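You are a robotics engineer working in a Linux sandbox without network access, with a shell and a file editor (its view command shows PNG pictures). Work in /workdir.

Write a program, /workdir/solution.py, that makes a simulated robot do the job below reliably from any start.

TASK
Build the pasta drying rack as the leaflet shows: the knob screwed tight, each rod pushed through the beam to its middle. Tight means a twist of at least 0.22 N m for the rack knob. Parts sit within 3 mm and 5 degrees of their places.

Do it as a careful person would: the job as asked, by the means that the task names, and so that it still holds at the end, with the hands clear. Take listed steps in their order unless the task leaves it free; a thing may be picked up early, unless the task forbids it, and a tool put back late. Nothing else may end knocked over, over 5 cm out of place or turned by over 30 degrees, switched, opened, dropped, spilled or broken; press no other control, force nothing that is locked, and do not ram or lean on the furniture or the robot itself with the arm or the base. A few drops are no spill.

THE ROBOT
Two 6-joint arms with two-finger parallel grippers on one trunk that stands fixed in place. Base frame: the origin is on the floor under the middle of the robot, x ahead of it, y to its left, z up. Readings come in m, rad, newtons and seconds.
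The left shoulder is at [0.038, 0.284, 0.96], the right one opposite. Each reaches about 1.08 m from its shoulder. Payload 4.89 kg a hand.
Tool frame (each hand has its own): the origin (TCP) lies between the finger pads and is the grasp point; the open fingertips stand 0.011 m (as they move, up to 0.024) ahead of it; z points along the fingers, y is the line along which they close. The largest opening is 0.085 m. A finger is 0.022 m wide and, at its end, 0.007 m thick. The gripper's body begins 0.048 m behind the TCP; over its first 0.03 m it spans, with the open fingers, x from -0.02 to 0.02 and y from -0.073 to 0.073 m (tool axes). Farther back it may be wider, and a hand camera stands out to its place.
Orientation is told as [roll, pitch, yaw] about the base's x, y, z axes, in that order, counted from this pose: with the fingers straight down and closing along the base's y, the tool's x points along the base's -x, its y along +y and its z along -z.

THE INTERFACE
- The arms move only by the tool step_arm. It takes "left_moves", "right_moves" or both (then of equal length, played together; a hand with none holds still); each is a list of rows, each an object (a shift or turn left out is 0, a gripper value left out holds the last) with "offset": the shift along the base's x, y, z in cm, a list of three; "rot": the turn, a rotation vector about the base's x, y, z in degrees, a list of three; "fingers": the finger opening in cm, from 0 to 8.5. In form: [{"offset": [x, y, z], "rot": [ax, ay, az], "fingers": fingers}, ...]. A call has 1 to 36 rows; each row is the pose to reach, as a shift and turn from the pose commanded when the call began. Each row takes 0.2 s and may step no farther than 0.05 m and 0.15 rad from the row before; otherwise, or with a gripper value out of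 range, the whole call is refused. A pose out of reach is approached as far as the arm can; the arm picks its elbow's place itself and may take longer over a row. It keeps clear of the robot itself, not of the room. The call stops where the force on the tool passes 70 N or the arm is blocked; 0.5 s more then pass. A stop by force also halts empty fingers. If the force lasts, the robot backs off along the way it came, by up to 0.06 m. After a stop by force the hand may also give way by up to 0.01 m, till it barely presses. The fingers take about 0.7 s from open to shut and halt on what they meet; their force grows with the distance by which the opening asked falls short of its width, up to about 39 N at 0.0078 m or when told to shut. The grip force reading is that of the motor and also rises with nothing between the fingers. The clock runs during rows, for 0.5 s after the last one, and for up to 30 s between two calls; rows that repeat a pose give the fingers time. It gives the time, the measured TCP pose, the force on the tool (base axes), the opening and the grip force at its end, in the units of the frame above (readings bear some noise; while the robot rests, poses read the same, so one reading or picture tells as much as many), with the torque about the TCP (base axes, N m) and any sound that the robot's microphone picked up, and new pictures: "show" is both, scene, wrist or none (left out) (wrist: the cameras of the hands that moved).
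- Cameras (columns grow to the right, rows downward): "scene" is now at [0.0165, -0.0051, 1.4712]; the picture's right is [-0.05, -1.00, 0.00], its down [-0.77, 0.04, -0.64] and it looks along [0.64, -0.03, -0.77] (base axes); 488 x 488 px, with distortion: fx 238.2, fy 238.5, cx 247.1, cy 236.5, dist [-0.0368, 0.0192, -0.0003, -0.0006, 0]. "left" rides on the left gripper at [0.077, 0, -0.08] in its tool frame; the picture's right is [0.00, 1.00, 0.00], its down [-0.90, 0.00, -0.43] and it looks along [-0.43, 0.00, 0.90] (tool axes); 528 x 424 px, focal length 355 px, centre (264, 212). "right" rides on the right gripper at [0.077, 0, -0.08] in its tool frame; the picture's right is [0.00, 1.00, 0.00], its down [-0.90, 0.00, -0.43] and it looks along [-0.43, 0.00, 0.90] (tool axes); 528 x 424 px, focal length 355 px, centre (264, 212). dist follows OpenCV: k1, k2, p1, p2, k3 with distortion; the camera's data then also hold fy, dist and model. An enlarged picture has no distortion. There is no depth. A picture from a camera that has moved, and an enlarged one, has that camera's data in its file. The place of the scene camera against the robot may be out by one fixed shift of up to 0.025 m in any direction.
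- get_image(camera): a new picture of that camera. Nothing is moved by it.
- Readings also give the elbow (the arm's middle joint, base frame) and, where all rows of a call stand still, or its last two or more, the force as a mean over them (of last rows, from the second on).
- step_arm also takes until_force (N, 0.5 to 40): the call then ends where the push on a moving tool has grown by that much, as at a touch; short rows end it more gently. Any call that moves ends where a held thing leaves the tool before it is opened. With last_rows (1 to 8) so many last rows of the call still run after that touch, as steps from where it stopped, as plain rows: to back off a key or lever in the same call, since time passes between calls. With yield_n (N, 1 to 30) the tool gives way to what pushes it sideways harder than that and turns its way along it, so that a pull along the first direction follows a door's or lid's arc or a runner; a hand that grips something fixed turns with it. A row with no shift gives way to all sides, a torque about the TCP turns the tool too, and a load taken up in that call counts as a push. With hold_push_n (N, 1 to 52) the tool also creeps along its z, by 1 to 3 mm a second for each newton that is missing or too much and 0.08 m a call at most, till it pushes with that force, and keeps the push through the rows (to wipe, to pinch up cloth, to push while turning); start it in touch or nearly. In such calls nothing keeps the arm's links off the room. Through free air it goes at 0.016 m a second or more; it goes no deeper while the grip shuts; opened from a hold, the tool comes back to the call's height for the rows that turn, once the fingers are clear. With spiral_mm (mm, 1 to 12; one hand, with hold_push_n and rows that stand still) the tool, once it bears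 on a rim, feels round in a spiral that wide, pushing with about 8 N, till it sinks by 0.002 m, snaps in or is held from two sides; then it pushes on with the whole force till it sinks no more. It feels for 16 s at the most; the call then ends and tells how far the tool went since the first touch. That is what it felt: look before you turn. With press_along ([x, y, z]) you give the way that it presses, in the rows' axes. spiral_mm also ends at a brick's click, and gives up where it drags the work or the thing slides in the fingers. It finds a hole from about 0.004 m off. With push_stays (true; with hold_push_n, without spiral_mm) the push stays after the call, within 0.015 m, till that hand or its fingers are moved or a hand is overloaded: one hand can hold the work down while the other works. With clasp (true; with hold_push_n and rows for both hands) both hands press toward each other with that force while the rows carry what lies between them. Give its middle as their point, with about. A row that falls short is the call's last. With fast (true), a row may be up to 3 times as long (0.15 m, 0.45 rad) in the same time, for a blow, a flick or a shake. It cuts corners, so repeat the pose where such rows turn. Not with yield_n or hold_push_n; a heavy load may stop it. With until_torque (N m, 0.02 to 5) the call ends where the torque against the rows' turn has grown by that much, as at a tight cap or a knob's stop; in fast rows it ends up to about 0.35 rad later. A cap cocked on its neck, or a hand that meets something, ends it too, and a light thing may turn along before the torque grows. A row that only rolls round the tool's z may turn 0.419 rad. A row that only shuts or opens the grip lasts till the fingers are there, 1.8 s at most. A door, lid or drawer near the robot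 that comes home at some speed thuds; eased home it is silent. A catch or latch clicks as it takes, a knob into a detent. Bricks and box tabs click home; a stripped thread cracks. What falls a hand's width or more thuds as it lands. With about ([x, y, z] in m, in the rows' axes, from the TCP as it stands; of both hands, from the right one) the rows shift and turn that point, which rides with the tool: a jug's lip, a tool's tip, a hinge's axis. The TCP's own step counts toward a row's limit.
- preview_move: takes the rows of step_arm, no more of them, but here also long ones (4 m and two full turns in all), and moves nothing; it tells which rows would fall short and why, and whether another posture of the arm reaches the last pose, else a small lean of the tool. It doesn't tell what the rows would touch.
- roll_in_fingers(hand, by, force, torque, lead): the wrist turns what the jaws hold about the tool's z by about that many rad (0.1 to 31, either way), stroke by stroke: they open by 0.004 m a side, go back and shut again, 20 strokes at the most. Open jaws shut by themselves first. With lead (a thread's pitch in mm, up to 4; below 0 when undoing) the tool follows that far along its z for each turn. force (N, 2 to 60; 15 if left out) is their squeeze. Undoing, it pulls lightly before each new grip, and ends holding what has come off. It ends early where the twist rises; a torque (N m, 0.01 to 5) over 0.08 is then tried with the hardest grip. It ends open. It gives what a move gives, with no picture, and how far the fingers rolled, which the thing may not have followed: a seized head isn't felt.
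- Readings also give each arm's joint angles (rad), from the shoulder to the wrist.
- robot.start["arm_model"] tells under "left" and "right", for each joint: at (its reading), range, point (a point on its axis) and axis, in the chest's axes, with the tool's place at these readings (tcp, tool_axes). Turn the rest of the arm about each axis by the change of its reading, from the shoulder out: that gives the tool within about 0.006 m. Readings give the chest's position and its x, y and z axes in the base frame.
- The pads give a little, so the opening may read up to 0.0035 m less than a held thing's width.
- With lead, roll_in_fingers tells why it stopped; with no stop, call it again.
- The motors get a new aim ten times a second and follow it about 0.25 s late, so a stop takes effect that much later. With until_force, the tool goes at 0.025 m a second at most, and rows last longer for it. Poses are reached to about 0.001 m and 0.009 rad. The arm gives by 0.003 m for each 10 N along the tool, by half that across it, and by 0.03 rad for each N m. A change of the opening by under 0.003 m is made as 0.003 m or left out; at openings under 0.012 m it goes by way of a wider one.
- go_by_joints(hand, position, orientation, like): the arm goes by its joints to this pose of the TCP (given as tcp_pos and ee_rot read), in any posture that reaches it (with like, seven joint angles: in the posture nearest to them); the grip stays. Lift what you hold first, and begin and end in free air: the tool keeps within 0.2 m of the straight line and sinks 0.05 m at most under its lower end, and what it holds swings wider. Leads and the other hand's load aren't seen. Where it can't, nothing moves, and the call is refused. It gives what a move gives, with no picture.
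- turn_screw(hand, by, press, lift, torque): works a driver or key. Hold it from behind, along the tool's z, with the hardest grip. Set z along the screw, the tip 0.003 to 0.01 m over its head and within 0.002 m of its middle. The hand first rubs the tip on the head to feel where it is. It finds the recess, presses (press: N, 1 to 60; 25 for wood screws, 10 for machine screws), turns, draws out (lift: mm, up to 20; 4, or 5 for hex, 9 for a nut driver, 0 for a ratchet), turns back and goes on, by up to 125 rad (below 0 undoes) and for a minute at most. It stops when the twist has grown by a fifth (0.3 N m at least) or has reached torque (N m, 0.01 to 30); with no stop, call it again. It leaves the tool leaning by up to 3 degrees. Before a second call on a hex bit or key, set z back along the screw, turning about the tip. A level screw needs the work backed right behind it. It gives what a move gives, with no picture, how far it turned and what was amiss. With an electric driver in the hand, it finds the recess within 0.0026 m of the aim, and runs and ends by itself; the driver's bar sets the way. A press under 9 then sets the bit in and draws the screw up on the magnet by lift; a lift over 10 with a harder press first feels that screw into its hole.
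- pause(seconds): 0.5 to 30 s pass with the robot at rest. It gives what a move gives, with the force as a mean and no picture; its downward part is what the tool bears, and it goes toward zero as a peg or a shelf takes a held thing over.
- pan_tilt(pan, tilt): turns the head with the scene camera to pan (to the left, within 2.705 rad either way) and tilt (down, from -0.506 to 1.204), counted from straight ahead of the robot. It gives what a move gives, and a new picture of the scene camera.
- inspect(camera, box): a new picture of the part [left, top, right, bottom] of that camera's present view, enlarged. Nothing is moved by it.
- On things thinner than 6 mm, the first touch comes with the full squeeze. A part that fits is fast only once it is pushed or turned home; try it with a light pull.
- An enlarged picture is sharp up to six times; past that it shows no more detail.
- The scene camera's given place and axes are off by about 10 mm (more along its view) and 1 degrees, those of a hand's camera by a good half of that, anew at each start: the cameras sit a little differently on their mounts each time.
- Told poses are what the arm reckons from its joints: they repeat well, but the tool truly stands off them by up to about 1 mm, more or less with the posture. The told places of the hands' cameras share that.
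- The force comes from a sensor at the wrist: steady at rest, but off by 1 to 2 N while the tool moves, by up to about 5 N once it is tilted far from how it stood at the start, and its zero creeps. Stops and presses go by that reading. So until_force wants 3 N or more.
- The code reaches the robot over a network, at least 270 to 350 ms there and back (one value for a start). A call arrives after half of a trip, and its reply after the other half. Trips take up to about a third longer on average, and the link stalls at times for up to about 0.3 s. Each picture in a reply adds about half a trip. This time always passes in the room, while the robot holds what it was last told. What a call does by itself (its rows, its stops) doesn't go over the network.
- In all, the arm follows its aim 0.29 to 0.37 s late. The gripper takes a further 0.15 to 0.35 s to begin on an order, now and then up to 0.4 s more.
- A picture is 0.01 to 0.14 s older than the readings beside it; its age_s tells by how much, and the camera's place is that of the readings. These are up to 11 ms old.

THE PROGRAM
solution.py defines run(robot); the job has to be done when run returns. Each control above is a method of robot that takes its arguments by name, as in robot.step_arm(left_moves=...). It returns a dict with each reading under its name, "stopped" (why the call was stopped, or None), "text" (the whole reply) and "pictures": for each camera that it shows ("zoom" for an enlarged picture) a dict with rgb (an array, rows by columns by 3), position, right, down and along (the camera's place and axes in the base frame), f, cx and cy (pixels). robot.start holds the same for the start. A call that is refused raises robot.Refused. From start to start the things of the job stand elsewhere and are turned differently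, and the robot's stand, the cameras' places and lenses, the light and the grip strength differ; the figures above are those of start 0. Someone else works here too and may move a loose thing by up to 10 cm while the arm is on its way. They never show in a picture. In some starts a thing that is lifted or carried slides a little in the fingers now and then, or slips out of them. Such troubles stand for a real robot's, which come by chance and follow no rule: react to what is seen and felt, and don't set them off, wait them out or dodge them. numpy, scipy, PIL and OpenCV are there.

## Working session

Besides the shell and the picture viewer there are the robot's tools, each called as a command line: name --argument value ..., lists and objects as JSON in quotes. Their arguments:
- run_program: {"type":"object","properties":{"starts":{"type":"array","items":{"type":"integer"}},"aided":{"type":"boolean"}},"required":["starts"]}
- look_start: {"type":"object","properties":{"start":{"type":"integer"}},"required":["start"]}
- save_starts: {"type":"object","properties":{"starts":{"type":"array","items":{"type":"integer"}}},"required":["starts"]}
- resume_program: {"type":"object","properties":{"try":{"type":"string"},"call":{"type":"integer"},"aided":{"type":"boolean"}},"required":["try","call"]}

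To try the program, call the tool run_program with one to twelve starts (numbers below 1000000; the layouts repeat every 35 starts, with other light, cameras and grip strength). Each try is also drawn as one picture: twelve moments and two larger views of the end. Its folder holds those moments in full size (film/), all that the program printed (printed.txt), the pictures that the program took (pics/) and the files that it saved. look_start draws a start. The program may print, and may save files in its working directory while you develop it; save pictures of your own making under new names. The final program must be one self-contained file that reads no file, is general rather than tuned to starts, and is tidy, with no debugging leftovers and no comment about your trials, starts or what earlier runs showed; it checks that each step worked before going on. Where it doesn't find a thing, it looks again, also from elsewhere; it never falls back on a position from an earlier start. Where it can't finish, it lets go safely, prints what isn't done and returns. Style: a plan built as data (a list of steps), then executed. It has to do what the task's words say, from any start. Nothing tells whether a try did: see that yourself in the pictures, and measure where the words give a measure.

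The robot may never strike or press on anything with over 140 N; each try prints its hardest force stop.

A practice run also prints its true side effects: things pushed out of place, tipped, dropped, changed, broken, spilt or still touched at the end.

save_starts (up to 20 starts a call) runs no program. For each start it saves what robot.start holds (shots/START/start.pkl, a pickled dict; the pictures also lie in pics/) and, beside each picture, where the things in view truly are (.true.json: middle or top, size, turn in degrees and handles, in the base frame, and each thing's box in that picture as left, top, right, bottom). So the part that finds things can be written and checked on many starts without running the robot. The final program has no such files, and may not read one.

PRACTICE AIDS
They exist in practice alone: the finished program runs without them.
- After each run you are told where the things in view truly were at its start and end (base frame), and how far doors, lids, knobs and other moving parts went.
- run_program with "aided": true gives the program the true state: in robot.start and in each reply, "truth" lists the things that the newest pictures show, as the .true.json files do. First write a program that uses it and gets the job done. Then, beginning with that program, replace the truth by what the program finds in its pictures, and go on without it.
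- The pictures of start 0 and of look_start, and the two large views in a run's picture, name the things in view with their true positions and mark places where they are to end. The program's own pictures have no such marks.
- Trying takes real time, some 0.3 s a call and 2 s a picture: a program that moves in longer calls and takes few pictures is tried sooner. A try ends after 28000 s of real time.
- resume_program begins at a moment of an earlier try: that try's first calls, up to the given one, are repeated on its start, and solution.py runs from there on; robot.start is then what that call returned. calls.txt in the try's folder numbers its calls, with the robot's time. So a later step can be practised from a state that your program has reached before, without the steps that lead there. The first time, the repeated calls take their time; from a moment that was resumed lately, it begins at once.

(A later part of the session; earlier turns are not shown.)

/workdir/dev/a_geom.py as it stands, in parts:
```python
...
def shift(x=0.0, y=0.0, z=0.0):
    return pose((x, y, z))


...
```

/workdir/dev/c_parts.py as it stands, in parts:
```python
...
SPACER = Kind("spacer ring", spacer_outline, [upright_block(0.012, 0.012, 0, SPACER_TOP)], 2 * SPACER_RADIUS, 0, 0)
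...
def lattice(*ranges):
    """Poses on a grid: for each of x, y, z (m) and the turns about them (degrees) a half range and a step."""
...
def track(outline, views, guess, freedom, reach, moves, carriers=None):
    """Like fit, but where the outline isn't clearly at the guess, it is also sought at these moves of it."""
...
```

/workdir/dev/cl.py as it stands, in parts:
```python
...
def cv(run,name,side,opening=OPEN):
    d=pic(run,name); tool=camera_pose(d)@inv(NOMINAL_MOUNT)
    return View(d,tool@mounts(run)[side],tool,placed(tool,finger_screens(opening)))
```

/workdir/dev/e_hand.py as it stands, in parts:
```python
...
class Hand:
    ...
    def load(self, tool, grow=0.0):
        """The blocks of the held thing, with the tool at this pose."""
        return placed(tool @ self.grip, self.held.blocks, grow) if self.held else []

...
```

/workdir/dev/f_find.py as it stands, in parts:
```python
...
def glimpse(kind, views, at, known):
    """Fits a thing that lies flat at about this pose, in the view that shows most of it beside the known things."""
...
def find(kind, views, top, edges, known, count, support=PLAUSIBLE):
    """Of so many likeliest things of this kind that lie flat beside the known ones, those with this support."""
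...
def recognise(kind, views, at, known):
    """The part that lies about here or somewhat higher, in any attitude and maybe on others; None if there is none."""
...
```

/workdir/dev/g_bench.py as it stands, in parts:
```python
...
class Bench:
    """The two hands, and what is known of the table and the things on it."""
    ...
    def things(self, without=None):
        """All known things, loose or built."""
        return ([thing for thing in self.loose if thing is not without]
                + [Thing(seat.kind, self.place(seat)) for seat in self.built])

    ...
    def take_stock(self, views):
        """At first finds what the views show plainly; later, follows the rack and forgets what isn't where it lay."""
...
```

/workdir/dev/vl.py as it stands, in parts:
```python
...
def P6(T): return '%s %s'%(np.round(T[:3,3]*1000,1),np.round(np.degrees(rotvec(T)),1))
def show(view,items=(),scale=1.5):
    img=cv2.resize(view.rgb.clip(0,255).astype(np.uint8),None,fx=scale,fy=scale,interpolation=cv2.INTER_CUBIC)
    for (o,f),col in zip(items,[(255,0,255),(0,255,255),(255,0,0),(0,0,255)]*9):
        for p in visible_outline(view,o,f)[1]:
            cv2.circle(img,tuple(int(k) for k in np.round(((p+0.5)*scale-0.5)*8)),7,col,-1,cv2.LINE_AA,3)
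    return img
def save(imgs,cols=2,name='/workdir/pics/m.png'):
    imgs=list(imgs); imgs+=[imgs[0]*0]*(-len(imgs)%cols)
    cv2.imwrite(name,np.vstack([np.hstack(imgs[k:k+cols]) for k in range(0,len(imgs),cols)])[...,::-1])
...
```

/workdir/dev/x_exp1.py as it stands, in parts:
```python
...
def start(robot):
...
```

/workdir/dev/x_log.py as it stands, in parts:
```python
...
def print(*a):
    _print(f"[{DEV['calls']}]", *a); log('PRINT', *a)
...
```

View /workdir/runs/035_start175/film.png

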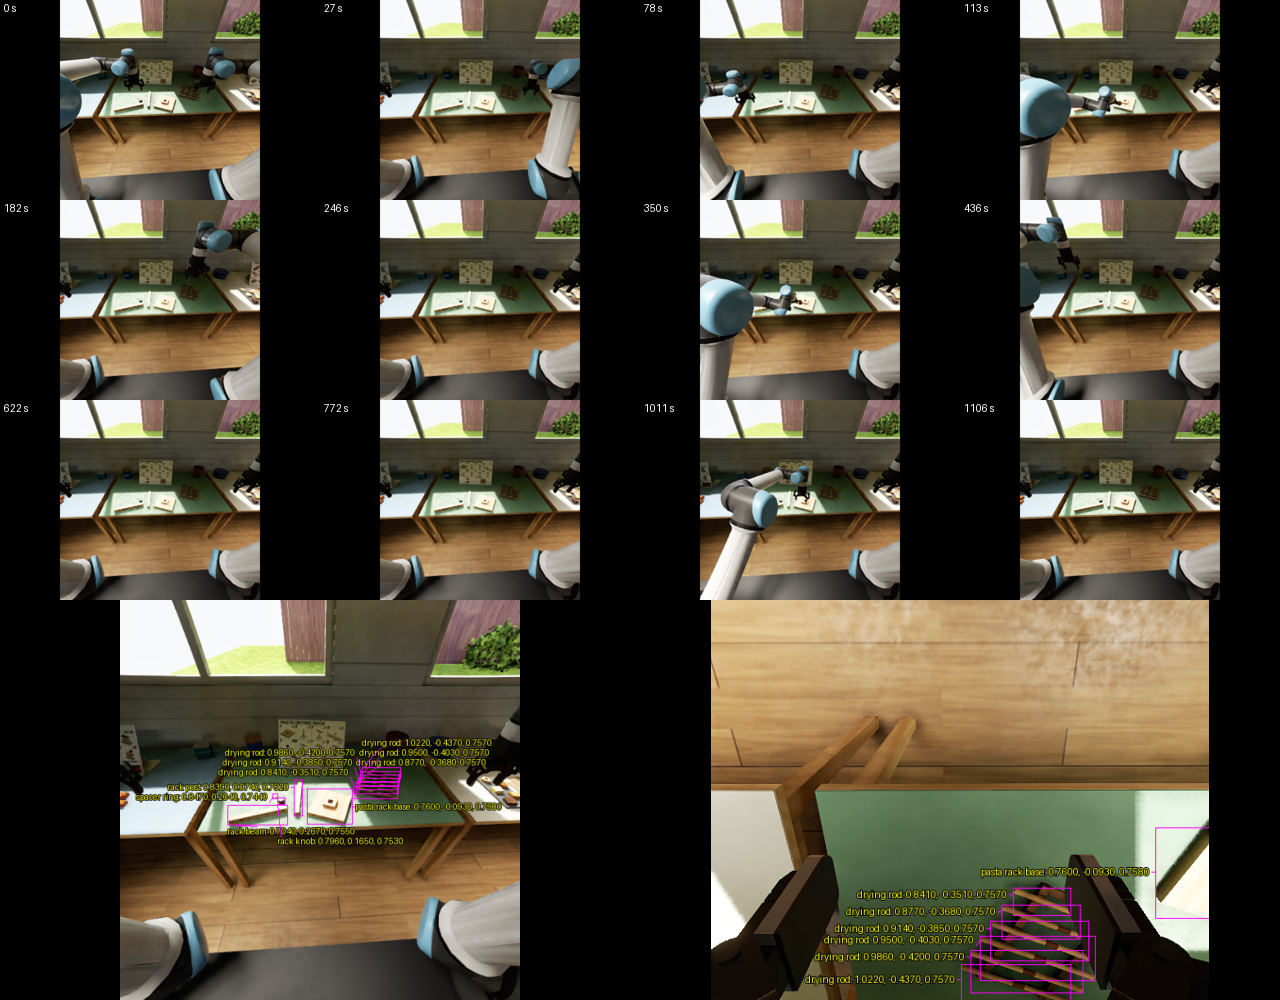

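View /workdir/runs/035_start184/film.png

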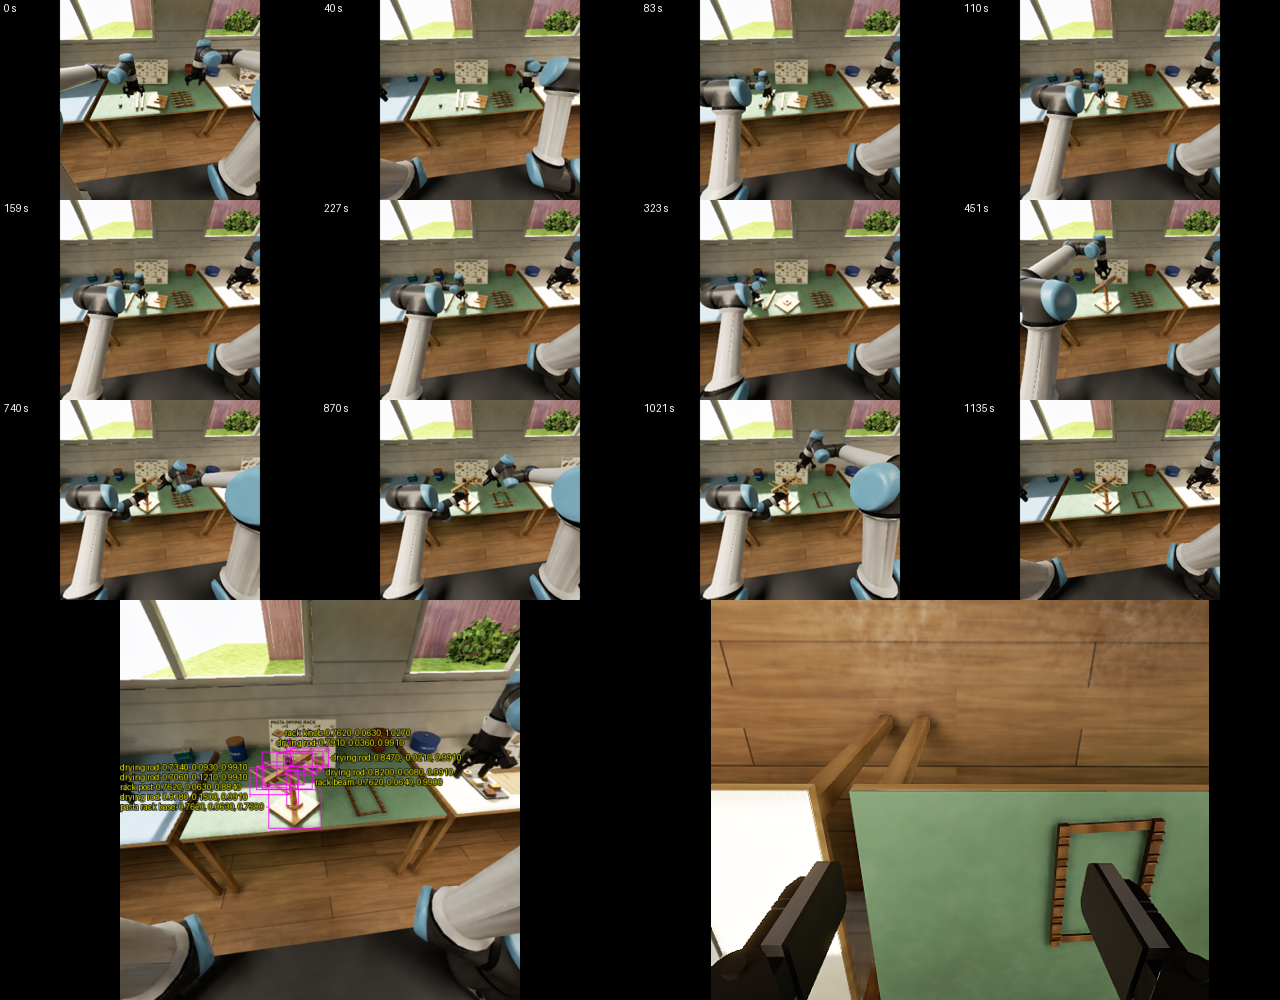

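```bash
cd /workdir/dev; export OMP_NUM_THREADS=1 OPENBLAS_NUM_THREADS=1; cat cl.py vl.py pm.py; P=../runs/035_start175/pics; ls $P | grep png | tr '\n' ' ' | cut -c1-900; python pm.py /workdir/pics/m.png 4 0.75 $P/032_left.png $P/035_left.png $P/038_zoom.png $P/040_zoom.png $P/043_zoom.png $P/045_zoom.png $P/050_zoom.png $P/052_zoom.png $P/057_zoom.png $P/059_zoom.png $P/062_zoom.png $P/064_zoom.png
```

```text
"""views from the pictures of a clean run"""
from vl import *
import json
from PIL import Image
def pic(run,name):
    p=f'/workdir/runs/{run}/pics/{name}'; d=json.load(open(p+'.json')); d['rgb']=np.array(Image.open(p+'.png').convert('RGB')); return d
def names(run): return sorted(os.path.basename(p)[:-4] for p in glob.glob(f'/workdir/runs/{run}/pics/*.png'))
def mounts(run):
    c=f'/tmp/mounts_{run}.pkl'
    if not os.path.exists(c):
        n=names(run)[3:]
        pickle.dump({s:find_mount([(pic(run,q),o) for q,o in zip(n[k:k+4],(0.06,0.04,0.025,0.085))])[0] for s,k in(('left',0),('right',4))},open(c,'wb'))
    return pickle.load(open(c,'rb'))
def cv(run,name,side,opening=OPEN):
    d=pic(run,name); tool=camera_pose(d)@inv(NOMINAL_MOUNT)
    return View(d,tool@mounts(run)[side],tool,placed(tool,finger_screens(opening)))
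"""loads the program's names and saved views"""
import sys,os,pickle,time,glob
G=globals(); exec(compile(''.join(open(f'/workdir/dev/{f}.py').read() for f in 'a_geom b_vision c_parts d_arm e_hand f_find g_bench h_steps'.split()),'sol','exec'),G)
np.set_printoptions(precision=3,suppress=True,linewidth=170)
KN={k.name:k for k in KINDS}
def load(p):
    d=pickle.load(open(p if p.startswith('/') else '/workdir/runs/'+p,'rb'))
    v=View(dict(rgb=cv2.imdecode(d['png'],1),f=d['f'],cx=d['cx'],cy=d['cy']),d['camera'],d['tool'],placed(d['tool'],finger_screens(d['opening'])))
    return v,d
def P6(T): return '%s %s'%(np.round(T[:3,3]*1000,1),np.round(np.degrees(rotvec(T)),1))
def show(view,items=(),scale=1.5):
    img=cv2.resize(view.rgb.clip(0,255).astype(np.uint8),None,fx=scale,fy=scale,interpolation=cv2.INTER_CUBIC)
    for (o,f),col in zip(items,[(255,0,255),(0,255,255),(255,0,0),(0,0,255)]*9):
        for p in visible_outline(view,o,f)[1]:
            cv2.circle(img,tuple(int(k) for k in np.round(((p+0.5)*scale-0.5)*8)),7,col,-1,cv2.LINE_AA,3)
    return img
def save(imgs,cols=2,name='/workdir/pics/m.png'):
    imgs=list(imgs); imgs+=[imgs[0]*0]*(-len(imgs)%cols)
    cv2.imwrite(name,np.vstack([np.hstack(imgs[k:k+cols]) for k in range(0,len(imgs),cols)])[...,::-1])
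def bench_at(p):
    st=pickle.load(open('/workdir/runs/'+p,'rb'))
    class R: start=st['readings']
    b=Bench(R); b.top,b.edges,b.back,b.rack=(st[k] for k in('top','edges','back','rack'))
    b.built,b.loose=[SEATS[k] for k in st['built']],[Thing(KN[n],q) for n,q in st['loose']]
    for s,h in b.hands.items():
        h.__dict__.update(st['hands'][s]); h.held=KN.get(h.held)
        if h.lens: h.lens['rgb']=np.zeros(h.lens['rgb'],np.uint8)
    return b
import sys,pickle
from PIL import Image, ImageDraw
out=sys.argv[1]; cols=int(sys.argv[2]); sc=float(sys.argv[3]); fs=sys.argv[4:]
ims=[Image.fromarray(pickle.load(open(f,'rb'))['pic']['rgb']) if f.endswith('pkl') else Image.open(f).convert('RGB') for f in fs]
ims=[i.resize((int(i.size[0]*sc),int(i.size[1]*sc)),Image.LANCZOS) for i in ims]
w=max(i.size[0] for i in ims); h=max(i.size[1] for i in ims)
M=Image.new('RGB',(w*cols,h*((len(ims)+cols-1)//cols)))
for k,i in enumerate(ims):
    ImageDraw.Draw(i).text((2,2),fs[k].split('/')[-1],fill=(255,0,255))
    M.paste(i,((k%cols)*w,(k//cols)*h))
M.save(out)
000_left.png 000_right.png 000_scene.png 005_left.png 008_zoom.png 010_zoom.png 013_left.png 018_right.png 021_zoom.png 023_zoom.png 026_right.png 028_right.png 032_left.png 035_left.png 038_zoom.png 040_zoom.png 043_zoom.png 045_zoom.png 050_zoom.png 052_zoom.png 057_zoom.png 059_zoom.png 062_zoom.png 064_zoom.png 067_zoom.png 069_zoom.png 072_zoom.png 074_zoom.png 077_zoom.png 079_zoom.png 082_left.png 084_left.png 088_right.png 090_right.png 094_zoom.png 096_zoom.png 100_zoom.png 102_zoom.png 106_zoom.png 108_zoom.png 112_right.png 115_left.png 118_left.png 120_zoom.png 122_zoom.png 125_zoom.png 127_zoom.png 129_zoom.png 131_zoom.png 134_zoom.png 136_zoom.png 139_zoom.png 141_zoom.png 145_zoom.png 147_zoom.png 151_zoom.png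 153_zoom.png 155_left.png 157_left.png 161_right.png 163_right.png 166_zoom.png 169_zoom.png 171_zoom.png 173_zoom.png 176_zoom.png 178_zoom.png 181_right.png 185_l
```

View /workdir/pics/m.png

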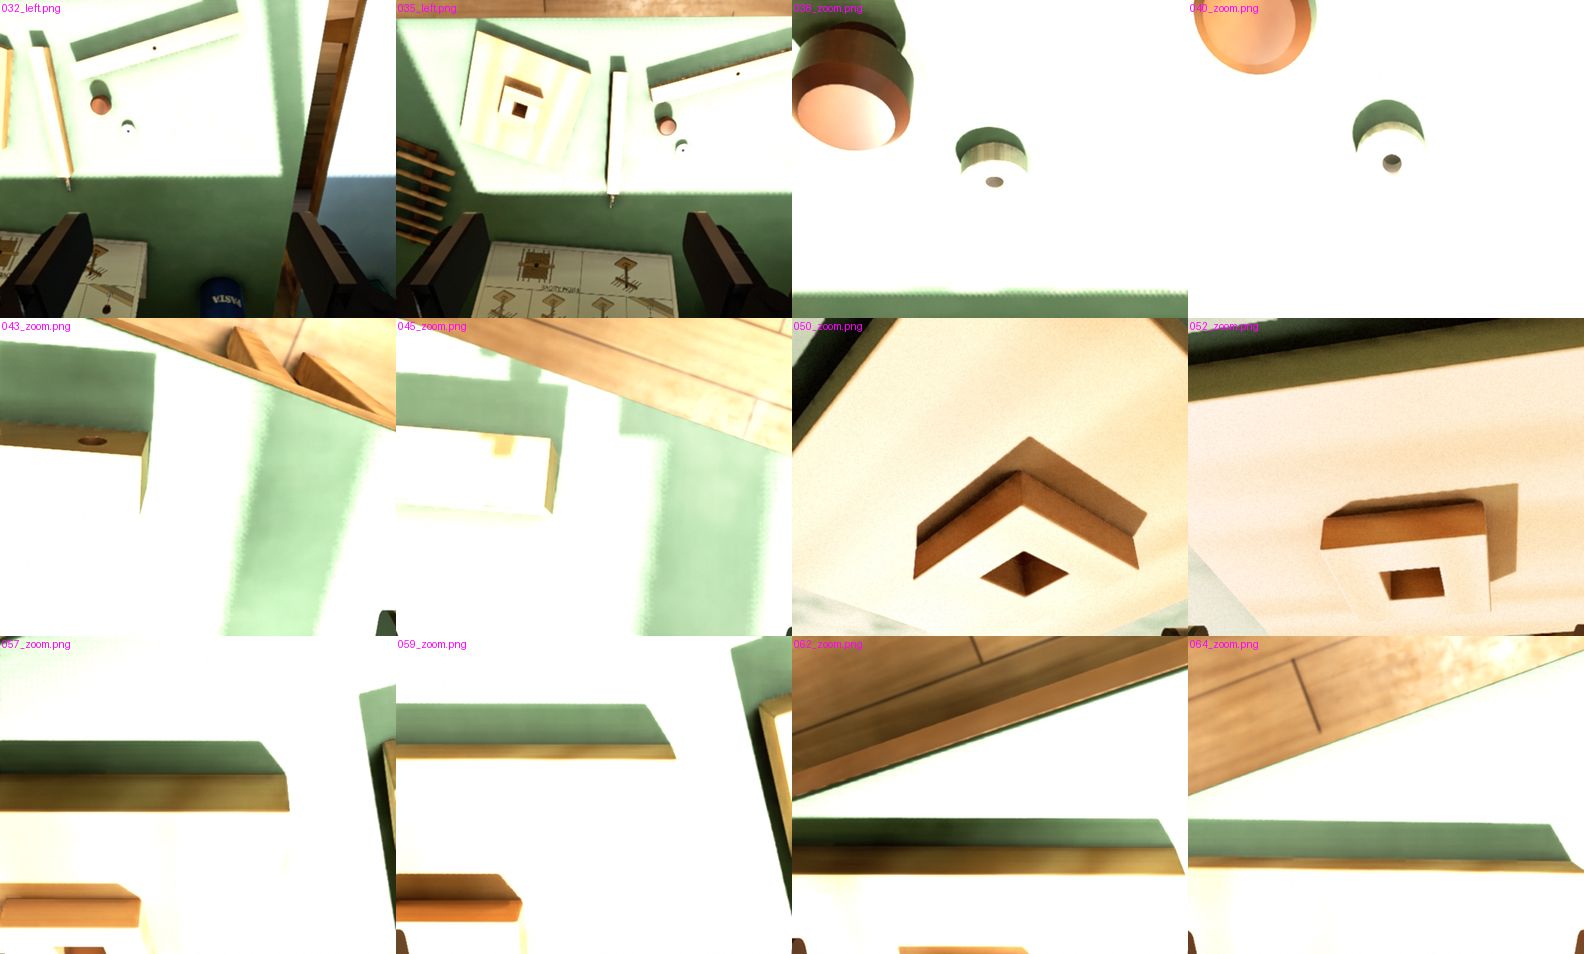

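```bash
cd /workdir/dev; cat b_vision.py; sed -n 60,135p c_parts.py
```

```text
# ---------------------------------------------------------------- pictures

class View:
    """A picture and the pose of the camera that took it."""

    def __init__(self, picture, camera, tool=None, screens=()):
        self.rgb = picture["rgb"].astype(np.float32)
        self.smooth = cv2.GaussianBlur(self.rgb, (0, 0), 0.7)
        self.f = picture["f"]
        self.centre = np.array([picture["cx"], picture["cy"]]) - 0.5
        self.size = np.array(self.rgb.shape[1::-1])
        self.camera, self.tool, self.screens = camera, tool, list(screens)

    def pixels(self, points, frame=np.eye(4)):
        local = apply(inv(self.camera) @ frame, points)
        return self.centre + self.f * local[..., :2] / np.maximum(local[..., 2:], 1e-3)

    def holds(self, pixels, margin=3):
        return np.all((pixels > margin) & (pixels < self.size - 1 - margin), axis=-1)

    def colours(self, pixels):
        flat = np.asarray(pixels, np.float32).reshape(len(pixels), -1, 2)
        out = cv2.remap(self.smooth, flat, None, cv2.INTER_LINEAR, borderMode=cv2.BORDER_REPLICATE)
        return out.reshape(np.shape(pixels)[:-1] + (3,))

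    def behind(self, blocks):
        """The same view, with what these blocks hide left out."""
        out = copy(self)
        out.screens = self.screens + list(blocks)
        return out

    def sees(self, points):
        """Which of these points lie in the picture and behind no screen."""
        return self.holds(self.pixels(points)) & ~hidden(points, self.camera[:3, 3], self.screens)


Block = namedtuple("Block", "frame half")


def block(low, high):
    low, high = np.minimum(low, high), np.maximum(low, high)
    return Block(pose((low + high) / 2), (high - low) / 2)


def placed(frame, blocks, grow=0.0):
    return [Block(frame @ b.frame, b.half + grow) for b in blocks]


def hidden(points, eye, blocks):
    """For each point: does the line of sight pass through one of the blocks?"""
    out = np.zeros(len(points), bool)
    for frame, half in blocks:
        back = inv(frame)
        start = apply(back, eye)
        way = apply(back, points) - start
        way[np.abs(way) < 1e-9] = 1e-9
        a, b = (-half - start) / way, (half - start) / way
        enter, leave = np.minimum(a, b).max(1), np.maximum(a, b).min(1)
        out |= (enter < leave) & (enter < 1) & (leave > 0)
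    return out


# ---------------------------------------------------------------- outlines and their fit

def line(a, b, spacing=0.002, inset=0.0012):
    """Points and tangents along a straight edge, without its very ends."""
    a, b = np.array(a, float), np.array(b, float)
    length = norm(b - a)
    way = (b - a) / length
    inset = min(inset, length / 4)
    steps = np.linspace(inset, length - inset, max(2, int(length / spacing)))
    return np.hstack([a + steps[:, None] * way, np.tile(way, (len(steps), 1))])


def circle(centre, radius, u=X, v=Y, count=28):
    angles = (np.arange(count) + 0.5) * 2 * np.pi / count
    cos, sin = np.cos(angles)[:, None], np.sin(angles)[:, None]
    return np.hstack([np.asarray(centre) + radius * (cos * u + sin * v), cos * v - sin * u])


def square(half, z, spacing=0.002):
    corners = [(half, half, z), (-half, half, z), (-half, -half, z), (half, -half, z)]
    return np.vstack([line(corners[k - 1], corners[k], spacing) for k in range(4)])


def box_edges(low, high, eye, spacing, bevel=0.0):
    """The edges of a box, rounded by the bevel, that border on a face which the eye sees at not too flat an angle."""
    ends = np.array([low, high], float)
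    facing = np.array([ends[0] - eye, eye - ends[1]]) / norm(eye - ends.mean(0))
    out = [np.zeros((0, 6))]
    for along, m, n in product(range(3), (0, 1), (0, 1)):
        i, j = (along + 1) % 3, (along + 2) % 3
        u, v = facing[m, i], facing[n, j]
        if max(u, v) > 0.1:
            crest = np.abs([v, u]) / np.hypot(u, v) if u * v < 0 else np.sqrt([0.5, 0.5])
            edge = ends.copy()
            edge[:, [i, j]] = (ends[m, i], ends[n, j]) - bevel * (1 - crest) * (2 * m - 1, 2 * n - 1)
            out.append(line(*edge, spacing))
    return np.vstack(out)


def flanks(a, b, radius, eye, spacing=0.002):
    """The two lines that bound a cylinder as the eye sees it."""
    a, b = np.array(a, float), np.array(b, float)
    way = (b - a) / norm(b - a)
    toward = eye - a - (eye - a) @ way * way
    cos = min(1.0, radius / norm(toward))
    toward /= norm(toward)
    side = np.cross(way, toward) * np.sqrt(1 - cos ** 2)
    return np.vstack([line(a + radius * (cos * toward + s * side), b + radius * (cos * toward + s * side), spacing)
                      for s in (1, -1)])


def facing_arc(ring, centre, eye, least=0.15):
    """The part of a circle on a cylinder that looks toward the eye."""
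    out, sight = ring[:, :3] - centre, eye - ring[:, :3]
    return ring[np.sum(out * sight, 1) > least * norm(out, axis=1) * norm(sight, axis=1)]


def moved(outline, frame):
    """The outline of a thing that stands at this pose."""
    def moved_outline(eye):
        edges = outline(apply(inv(frame), eye))
        return np.hstack([apply(frame, edges[:, :3]), edges[:, 3:] @ frame[:3, :3].T])
    return moved_outline


Match = namedtuple("Match", "points normals targets weights")


def edge_strength(view, pixels, normals, offsets):
    """How sharply the colour changes across each edge sample, at these offsets from it; glare flattens all changes."""
    along = normals[:, ::-1] * (1, -1)
    grid = (pixels[:, None, None] + offsets[None, :, None, None] * normals[:, None, None]
            + np.array([-1.5, 0, 1.5])[None, None, :, None] * along[:, None, None])
    profile = view.colours(grid).mean(2)
    change = norm(np.gradient(profile, offsets, axis=1), axis=2)
    level = profile.mean((1, 2))[:, None]
    return change / (30 + np.minimum(level, 60 + 3 * (255 - level))) * 100


def visible_outline(view, outline, frame):
    """Points of the outline that the view shows, their pixels and their normals in the picture."""
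    edges = outline(apply(inv(frame), view.camera[:3, 3]))
    points = edges[:, :3]
    pixels = view.pixels(points, frame)
    along = view.pixels(points + 1e-4 * edges[:, 3:], frame) - pixels
    keep = view.sees(apply(frame, points)) & (norm(along, axis=1) > 1e-9)
    along = along[keep] / norm(along[keep], axis=1)[:, None]
    return points[keep], pixels[keep], along[:, ::-1] * (1, -1)


def match(view, outline, frame, reach):
    """For each outline point the nearest clear edge in the picture, within reach (pixels)."""
    points, pixels, normals = visible_outline(view, outline, frame)
    if not len(points):
        return Match(points, normals, pixels, np.zeros(0))
    offsets = np.arange(-np.ceil(reach) - 1, np.ceil(reach) + 1.1, 0.5)
    strength = edge_strength(view, pixels, normals, offsets)
    inner = strength[:, 1:-1]
    peaks = (inner >= strength[:, :-2]) & (inner > strength[:, 2:]) & (inner > 2.0)
    merit = peaks * np.sqrt(np.minimum(inner, 25)) * np.exp(-0.5 * (offsets[1:-1] / reach) ** 2)
    best, rows = merit.argmax(1) + 1, np.arange(len(points))
    before, top, after = (strength[rows, best + k] for k in (-1, 0, 1))
    found = offsets[best] + 0.25 * (before - after) / np.minimum(before - 2 * top + after, -1e-6)
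    weights = (merit.max(1) > 0) * np.minimum(top / 8, 1)
    return Match(points, normals, pixels + np.clip(found, -reach - 1, reach + 1)[:, None] * normals, weights)


def misses(view, found, frame):
    return np.sum((view.pixels(found.points, frame) - found.targets) * found.normals, 1)


def pixels_per_metre(view, outline, frame):
    points = visible_outline(view, outline, frame)[0]
    return view.f / np.median(apply(inv(view.camera) @ frame, points)[:, 2]) if len(points) else view.f


CLEAR, PLAUSIBLE = 0.85, 0.5


class Fit(namedtuple("Fit", "pose support weakest count")):
    """A pose, the share of its outline that edges back, that share for the least sure direction, and its points."""

    @property
    def quality(self):
        return min(self.support, self.weakest)


def fit(outline, views, guess, freedom, reach=0.003, carriers=None):
    """Moves a pose till its outline lies on the edges in the views.

    freedom is the expected spread of the pose about the guess, along and about its own axes, in m and
    degrees. With carriers, the pose counts from a frame that stood at these poses for the views.
    """
    spread = np.array(freedom, float) * [1, 1, 1, *[np.pi / 180] * 3]
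    free = np.flatnonzero(spread)
    carriers = carriers or [np.eye(4)] * len(views)
    outlines = outline if isinstance(outline, list) else [outline] * len(views)
    scales = [pixels_per_metre(v, o, c @ guess) for v, o, c in zip(views, outlines, carriers)]
    now = guess
    for share in (1, 0.7, 0.45, 0.3, 0.18, 0.1, 0.05, 0.05):
        reaches = [np.clip(share * reach * s, 1.5, 45) for s in scales]
        found = [match(v, o, c @ now, r) for v, o, c, r in zip(views, outlines, carriers, reaches)]
        weights = np.concatenate([m.weights for m in found])
        limits = np.concatenate([np.full(len(m.points), r) for m, r in zip(found, reaches)])
        if np.count_nonzero(weights) < 8:
            return Fit(now, 0.0, 0.0, len(weights))

        def residual(at):
            return np.concatenate([misses(v, m, c @ at) for v, m, c in zip(views, found, carriers)])

        for _ in range(3):
            miss = residual(now)
            slope = np.stack([(residual(now @ twist(1e-5 * np.eye(6)[k])) - miss) / 1e-5 for k in free], 1)
            trust = weights / (1 + (miss / (0.35 * limits)) ** 2) / (0.7 * limits) ** 2
            away = inv(guess) @ now
            away = np.r_[away[:3, 3], rotvec(away)][free]
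            pull = 1 / (spread[free] ** 2 + 4 * away ** 2)
            step = np.zeros(6)
            step[free] = -np.linalg.solve(slope.T @ (slope * trust[:, None]) + np.diag(pull),
                                          slope.T @ (trust * miss) + pull * away)
            now = now @ twist(step)
    backed = np.clip(2 * weights - 0.6, 0, 1) * (np.abs(residual(now)) < 0.8 * limits)
    say = (slope[:, free < 2] / max(scales)) ** 2
    return Fit(now, backed.mean(), np.min((backed @ say + 0.5) / (say.sum(0) + 0.5), initial=1), len(weights))
        return np.vstack([near(bottom), rim, circle((SPACER_TOP + BORE_RADIUS - SPACER_MOUTH) * Z, BORE_RADIUS)])
    if steepness > 0.55:
        return np.vstack([near(bottom), near(rim), mouth, face])
    top = [mouth, face] if steepness > 0.22 else [near(face, 1 if eye[2] < SPACER_TOP else -1)]
    return np.vstack([near(back), flanks(0 * Z, SPACER_TOP * Z, SPACER_RADIUS, eye, 0.001), *top])


def knob_outline(eye):
    radii, heights = np.array(KNOB_PROFILE).T
    out = [circle(z * Z, radius, count=int(3000 * radius)) for radius, z in KNOB_PROFILE] + [circle(0 * Z, KNOB_BORE)]
    if norm(eye[:2]) > 0.4 * norm(eye):
        out += [flanks(heights[k] * Z, heights[k + 1] * Z, radii[k], eye, 0.001) for k in (0, 2)]
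    edges = np.vstack(out)
    sight = eye - edges[:, :3]
    sight = sight / norm(sight, axis=1)[:, None]
    rays = edges[:, None, :3] + np.arange(0.0015, 0.04, 0.002)[:, None] * sight[:, None]
    inside = norm(rays[..., :2], axis=-1) < np.interp(rays[..., 2], heights, radii, 0, 0)
    return edges[~inside.any(1)]


def rod_outline(eye):
    end = ROD_HALF - ROD_CHAMFER
    out = [flanks(-end * X, end * X, ROD_RADIUS, eye, 0.004)]
    ring = circle((0, 0, 0), 1, Y, Z, 40)[:, :3]
    upper = ring @ eye - ROD_RADIUS > 0.4 * norm(eye[1:])
    for side in (1, -1):
        band, rim, flat = (circle(side * x * X, radius, Y, Z, 40)
                           for x, radius in ((BAND_HALF, ROD_RADIUS), (end, ROD_RADIUS), (ROD_HALF, ROD_FLAT)))
        sight = eye - flat[:, :3]
        chamfer = np.sum((ring * ROD_CHAMFER + side * (ROD_RADIUS - ROD_FLAT) * X) * sight, 1) > 0
        out += [band[upper], rim[upper & ~chamfer], flat[chamfer | (side * sight[:, 0] > 0.1 * norm(sight[0]))]]
    return np.vstack(out)


def rest_outline(eye):
    out = [line((side * x, -RAIL_HALF, RAIL_TOP), (side * x, RAIL_HALF, RAIL_TOP), 0.005)
           for side in (1, -1) for x in RAIL]
    for side in (1, -1):
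        out.append(line((-RAIL[0], side * BOARD_END, BOARD_TOP), (RAIL[0], side * BOARD_END, BOARD_TOP), 0.005))
        out += [line((s * RAIL[0], side * RAIL_HALF, RAIL_TOP), (s * RAIL[1], side * RAIL_HALF, RAIL_TOP))
                for s in (1, -1)]
    return np.vstack(out)


def upright_block(half_x, half_y, bottom, top):
    return block((-half_x, -half_y, bottom), (half_x, half_y, top))


def lying_block(half, start, end):
    return block((start, -half, -half), (end, half, half))


@dataclass(eq=False)
class Kind:
    name: str
    outline: object
    blocks: list
    width: float    # between the fingers
    level: float    # of its own frame over the table
    period: float   # the degrees after which it looks the same; 0 if it is round


BASE = Kind("base", base_outline, [upright_block(PLATE_HALF, PLATE_HALF, 0, PLATE_TOP),
                                   upright_block(BOSS_HALF, BOSS_HALF, PLATE_TOP, BOSS_TOP)], 2 * BOSS_HALF, 0, 90)
POST = Kind("post", post_outline, [lying_block(POST_HALF, 0, POST_TOP), lying_block(STUD_RADIUS, POST_TOP, STUD_TOP)],
            2 * POST_HALF, POST_HALF, 360)
BEAM = Kind("beam", beam_outline, [upright_block(BEAM_HALF, BEAM_SIDE, 0, BEAM_TOP)], 2 * BEAM_SIDE, 0, 180)
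SPACER = Kind("spacer ring", spacer_outline, [upright_block(0.012, 0.012, 0, SPACER_TOP)], 2 * SPACER_RADIUS, 0, 0)
KNOB = Kind("knob", knob_outline, [upright_block(0.016, 0.016, 0, KNOB_TOP)], 2 * KNOB_RADIUS, 0, 0)
ROD = Kind("rod", rod_outline, [lying_block(ROD_RADIUS, -ROD_HALF, ROD_HALF)], 2 * ROD_RADIUS, ROD_RADIUS, 180)
REST = Kind("rod rest", rest_outline,
            [block((side * RAIL[0], -RAIL_HALF, 0), (side * RAIL[1], RAIL_HALF, RAIL_TOP)) for side in (1, -1)]
            + [block((-RAIL[0], side * 0.095, 0), (RAIL[0], side * 0.131, BOARD_TOP)) for side in (1, -1)], 0, 0, 180)
KINDS = (BASE, REST, BEAM, POST, ROD, KNOB, SPACER)
```

```bash
cd /workdir/dev; export OMP_NUM_THREADS=1 OPENBLAS_NUM_THREADS=1; sed -n 48,64p c_parts.py; sed -n 136,281p c_parts.py; cat > t_175.py <<'EOF'
from cl import *
run='035_start175'
class R: start=pickle.load(open('/workdir/shots/208/start.pkl','rb'))
b=Bench(R); vs=[cv(run,q,q[4:]) for q in ('028_right','032_left','035_left')]
b.take_stock(vs); print(b.top)
for t in b.loose: print(t.kind.name,P6(t.pose),np.round(glimpse(t.kind,vs,t.pose,b.things(t))[1:],2))
at=shift(0.847,0.204,b.top); print('spacer glimpse',np.round(glimpse(SPACER,vs,at,b.things())[1:],2),[P6(t.pose) for t in find(SPACER,vs,b.top,b.edges,b.things(),1)])
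zs=[cv(run,q,'left') for q in ('038_zoom','040_zoom')]
f=track(SPACER.outline,zs,at,(0.003,0.003,0.003,12,12,12),0.003,lattice((0.006,0.002),(0.006,0.002))); print(P6(f.pose),f[1:])
for z in zs:
    g=track(SPACER.outline,[z],at,(0.005,0.005,0.0005,0,0,0),0.005,lattice((0.012,0.002),(0.012,0.002))); print(' single',P6(g.pose),g[1:])
t=recognise(SPACER,zs,at,b.things()); print(t and P6(t.pose))
save([show(z,[(SPACER.outline,f.pose)],1.3) for z in zs])
EOF
python t_175.py
```

```text
def spacer_outline(eye):
    def near(ring, side=1):
        return facing_arc(ring, ring[0, 2] * Z, side * eye, 0.25)

    if eye[2] < SPACER_TOP / 2:
        return moved(spacer_outline, shift(z=SPACER_TOP) @ turn(X, 180))(eye)
    bottom, rim = (circle(z * Z, SPACER_RADIUS, count=48) for z in (SPACER_CHAMFER, SPACER_TOP - SPACER_CHAMFER))
    back, face = (circle(z * Z, SPACER_RADIUS - SPACER_CHAMFER, count=48) for z in (0, SPACER_TOP))
    mouth, steepness = circle(SPACER_TOP * Z, SPACER_MOUTH), eye[2] / norm(eye)
    if steepness > 0.7:   # from above, the chamfers don't stand out from the face
        return np.vstack([near(bottom), rim, circle((SPACER_TOP + BORE_RADIUS - SPACER_MOUTH) * Z, BORE_RADIUS)])
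    if steepness > 0.55:
        return np.vstack([near(bottom), near(rim), mouth, face])
    top = [mouth, face] if steepness > 0.22 else [near(face, 1 if eye[2] < SPACER_TOP else -1)]
    return np.vstack([near(back), flanks(0 * Z, SPACER_TOP * Z, SPACER_RADIUS, eye, 0.001), *top])
# ---------------------------------------------------------------- the gripper

OPEN = 0.085
PAD_HALF, PAD_LENGTH, PAD_THICK, PAD_CORNER, PAD_RUBBER = 0.011, 0.0376, 0.00667, 0.0048, 0.00157
NOMINAL_MOUNT = shift(0.077, 0, -0.0795) @ turn(Y, -25.45) @ turn(Z, 90)


def fingertip(opening):
    """How far the fingertips stand ahead of the TCP; they swing on an arc as they close."""
    return np.sqrt(0.05643 ** 2 - (opening / 2 - 0.00595) ** 2) - 0.0316


def pad_outline(opening):
    def outline(eye):
        out = []
        tip = fingertip(opening)
        corner = np.array([PAD_HALF - PAD_CORNER, 0, tip - PAD_CORNER])
        for side in (1, -1):
            def at(x, outward, back):
                return x, side * (opening / 2 + 0.00013 + outward), tip - back

            crest = flanks(corner + Y * side * (opening / 2 + 0.001), corner + Y * side * (opening / 2 + 0.0065),
                           PAD_CORNER, eye, 0.0004)
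            out += [crest[crest[:, 2] > corner[2]],
                    line(at(-PAD_HALF, 0, 0.006), at(-PAD_HALF, 0, 0.036), 0.001),
                    line(at(-0.006, 0, 0), at(0.006, 0, 0), 0.001),
                    line(at(-PAD_HALF, 0, PAD_LENGTH), at(-PAD_HALF, 0.0024, PAD_LENGTH), 0.0005),
                    line(at(PAD_HALF, 0.002, PAD_LENGTH), at(PAD_HALF, PAD_THICK, PAD_LENGTH), 0.0004),
                    line(at(PAD_HALF, PAD_THICK, 0.005), at(PAD_HALF, PAD_THICK, 0.036), 0.001),
                    line(at(PAD_HALF, PAD_RUBBER, 0.005), at(PAD_HALF, PAD_RUBBER, 0.036), 0.001)]
        return np.vstack(out)
    return outline


def finger_screens(opening):
    """Blocks that cover the fingers in a picture."""
    tip, inner = fingertip(opening), opening / 2 - 0.0006
    return [block((-x, side * inner, back), (x, side * (inner + thick), front)) for side in (1, -1)
            for x, thick, back, front in ((0.0118, 0.0085, -0.03, tip + 0.0008), (0.009, 0.018, -0.04, tip - 0.005),
                                          (0.021, 0.04, -0.07, tip - 0.036))]


def hand_balls(opening):
    """Centres and radii of balls that fill the hand, in the tool frame."""
    tip, half = fingertip(opening), opening / 2
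    balls = [(0, 0, -0.075, 0.027), (0, 0, -0.11, 0.042), (0, 0, -0.15, 0.042), (0, 0, -0.19, 0.046),
             (0, 0, -0.242, 0.062), (0.077, 0, -0.09, 0.03), (0.045, 0, -0.11, 0.025)]
    for side in (1, -1):
        balls += [(x, side * (half + 0.0035), tip - back, 0.0035) for x in (-0.007, 0, 0.007) for back in (0.004, 0.01)]
        balls += [(x, side * (half + 0.007), tip - 0.021, 0.007) for x in (-0.005, 0.005)]
        balls += [(0, side * (half + 0.011), tip - 0.04, 0.013), (0, side * (half / 2 + 0.032), -0.062, 0.021)]
    return np.array(balls)


def carried(frames, balls):
    """The balls at each of these poses."""
    centres = np.einsum("...ij,bj->...bi", frames[..., :3, :3], balls[:, :3]) + frames[..., None, :3, 3]
    return np.concatenate([centres, np.broadcast_to(balls[:, 3:], centres.shape[:-1] + (1,))], -1)


def clearance(balls, blocks):
    """The least distance between any of the balls and any of the blocks."""
    least = np.full(balls.shape[:-2], np.inf)
    for frame, half in blocks:
        out = np.abs((balls[..., :3] - frame[:3, 3]) @ frame[:3, :3]) - half
        apart = norm(np.maximum(out, 0), axis=-1) + np.minimum(out.max(-1), 0) - balls[..., 3]
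        least = np.minimum(least, apart.min(-1))
    return least


def fill(blocks, spacing=0.015):
    """Points (balls of no size) over the faces of the blocks."""
    out = []
    for frame, half in blocks:
        grid = np.stack(np.meshgrid(*[np.linspace(-h, h, 2 + int(2 * h / spacing)) for h in half]), -1).reshape(-1, 3)
        out.append(apply(frame, grid))
    return np.pad(np.vstack(out), ((0, 0), (0, 1)))


def edge_maps(view, blur):
    """For each of eight directions, how much edge across it lies near each pixel."""
    image = np.log(20 + cv2.GaussianBlur(view.rgb, (0, 0), 1.2))
    dx, dy = (cv2.Sobel(image, cv2.CV_32F, *way) / 8 for way in ((1, 0), (0, 1)))
    slopes = (norm(dx * float(np.cos(a)) + dy * float(np.sin(a)), axis=2) for a in np.arange(8) * np.pi / 8)
    return np.stack([cv2.GaussianBlur(np.minimum(slope, 0.05), (0, 0), blur) for slope in slopes])


def sweep(views, outline, frame, candidates, blur, count, most=400):
    """Of the candidate moves of a pose, so many unlike ones that bring its outline nearest to edges in the views."""
    def pixels(view, points, moves):
        local = (inv(view.camera) @ frame @ moves).astype(np.float32)
        seen = points.astype(np.float32) @ local[:, :3, :3].transpose(0, 2, 1) + local[:, None, :3, 3]
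        return np.round(view.centre + view.f * seen[..., :2] / np.maximum(seen[..., 2:], 1e-3)).astype(int)

    merits, samples = np.zeros(len(candidates)), []
    for view in views:
        points, _, normals = (part[::1 + len(part) // most] for part in visible_outline(view, outline, frame))
        which = np.round(np.arctan2(normals[:, 1], normals[:, 0]) / np.pi * 8).astype(int) % 8
        maps = np.pad(edge_maps(view, blur), ((0, 0), (0, 1), (0, 1)))
        for first in range(0, len(candidates), 1000):
            at = np.clip(pixels(view, points, candidates[first:first + 1000]), -1, view.size)
            merits[first:first + 1000] += maps[which, at[..., 1], at[..., 0]].sum(1)
        samples.append((view, points, normals))
    best = candidates[np.argsort(-merits)[:3000]]
    across = np.hstack([np.sum(pixels(view, points, best) * normals, -1) for view, points, normals in samples])
    chosen = []
    while across.size and len(chosen) < count:
        chosen.append(frame @ best[0])
        unlike = np.mean(np.abs(across - across[0]), 1) >= 1.5 * blur
        best, across = best[unlike], across[unlike]
    return chosen


def lattice(*ranges):
    """Poses on a grid: for each of x, y, z (m) and the turns about them (degrees) a half range and a step."""
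    ranges = list(ranges) + [None] * (6 - len(ranges))
    axes = [np.zeros(1) if r is None else np.arange(-round(r[0] / r[1]), round(r[0] / r[1]) + 1) * r[1] for r in ranges]
    grid = np.stack(np.meshgrid(*axes), -1).reshape(-1, 6)
    out = np.tile(np.eye(4), (len(grid), 1, 1))
    out[:, :3, 3], out[:, :3, :3] = grid[:, :3], Rotation.from_rotvec(np.radians(grid[:, 3:])).as_matrix()
    return out


def track(outline, views, guess, freedom, reach, moves, carriers=None):
    """Like fit, but where the outline isn't clearly at the guess, it is also sought at these moves of it."""
    def merit(fitted):
        return (fitted.support + fitted.weakest) * min(1, fitted.count / max(1, 0.85 * fits[0].count))

    fits = [fit(outline, views, guess, freedom, reach, carriers)]
    if fits[0].quality < CLEAR:
        carrier = carriers[0] if carriers else np.eye(4)
        blur = np.clip(0.0007 * pixels_per_metre(views[0], outline, carrier @ guess), 1.5, 10)
        starts = [inv(carrier) @ start for start in sweep(views[:1], outline, carrier @ guess, moves, blur, 8)]
        fits += [fit(outline, views, start, freedom, reach, carriers) for start in starts]
        fits.append(fit(outline, views, max(fits, key=merit).pose, freedom, reach / 2, carriers))
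    return max(fits, key=merit)


def find_mount(shots):
    """The camera's pose on the hand, from pictures of the empty fingers: (picture, opening) pairs."""
    views = [View(picture, NOMINAL_MOUNT) for picture, _ in shots]
    outlines = [pad_outline(opening) for _, opening in shots]
    (tool,) = sweep(views[:1], lambda eye: outlines[0](eye)[::2], np.eye(4), lattice(*[(0.024, 0.0015)] * 3), 2.0, 1)
    fitted = fit(outlines[0], views[:1], tool, (0.01, 0.01, 0.01, 1, 1, 1), 0.002)
    fitted = fit(outlines, views, fitted.pose, (0.01, 0.01, 0.01, 1, 1, 1), 0.0007)
    return inv(fitted.pose) @ NOMINAL_MOUNT, fitted.support
0.7400304679172832
base [757.8 -91.8 740. ] [ 0.   0.  69.7] [  0.84   0.85 300.  ]
rod rest [ 927.6 -391.7  740. ] [ 0.   0.  64.4] [  0.82   0.8  280.  ]
beam [700.3 267.3 740. ] [  0.   0. 105.] [  0.92   0.79 272.  ]
post [698.6  79.3 752. ] [ 0.   0.  -1.6] [  0.86   0.85 500.  ]
rod [ 877.9 -367.5  757. ] [ 0.   0.  64.4] [  0.99   0.99 182.  ]
rod [ 914.3 -384.7  757. ] [ 0.   0.  64.3] [  0.99   0.98 180.  ]
rod [ 950.1 -402.1  757. ] [ 0.   0.  64.3] [  0.98   0.97 182.  ]
rod [ 986.2 -419.7  757. ] [ 0.   0.  64.3] [  0.96   0.93 182.  ]
rod [1022.5 -436.9  757. ] [ 0.   0.  64.3] [  0.95   0.93 181.  ]
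rod [ 841.3 -350.   757. ] [ 0.   0.  64.4] [  0.98   0.97 180.  ]
knob [792.4 165.1 740. ] [0. 0. 0.] [  0.85   0.84 115.  ]
spacer glimpse [ 0.53  0.5  91.  ] ['[843.1 204.3 740. ] [0. 0. 0.]']
[846.8 203.8 739.2] [-1.1  0.2  0.9] (np.float32(0.44787613), np.float64(0.36684752640554646), 197)
 single [837.3 204.  739.8] [0. 0. 0.] (np.float32(0.3057683), np.float64(0.32094852250349276), 112)
 single [846.5 203.9 740. ] [0. 0. 0.] (np.float32(0.5647059), np.float64(0.46755396451934117), 85)
None
```

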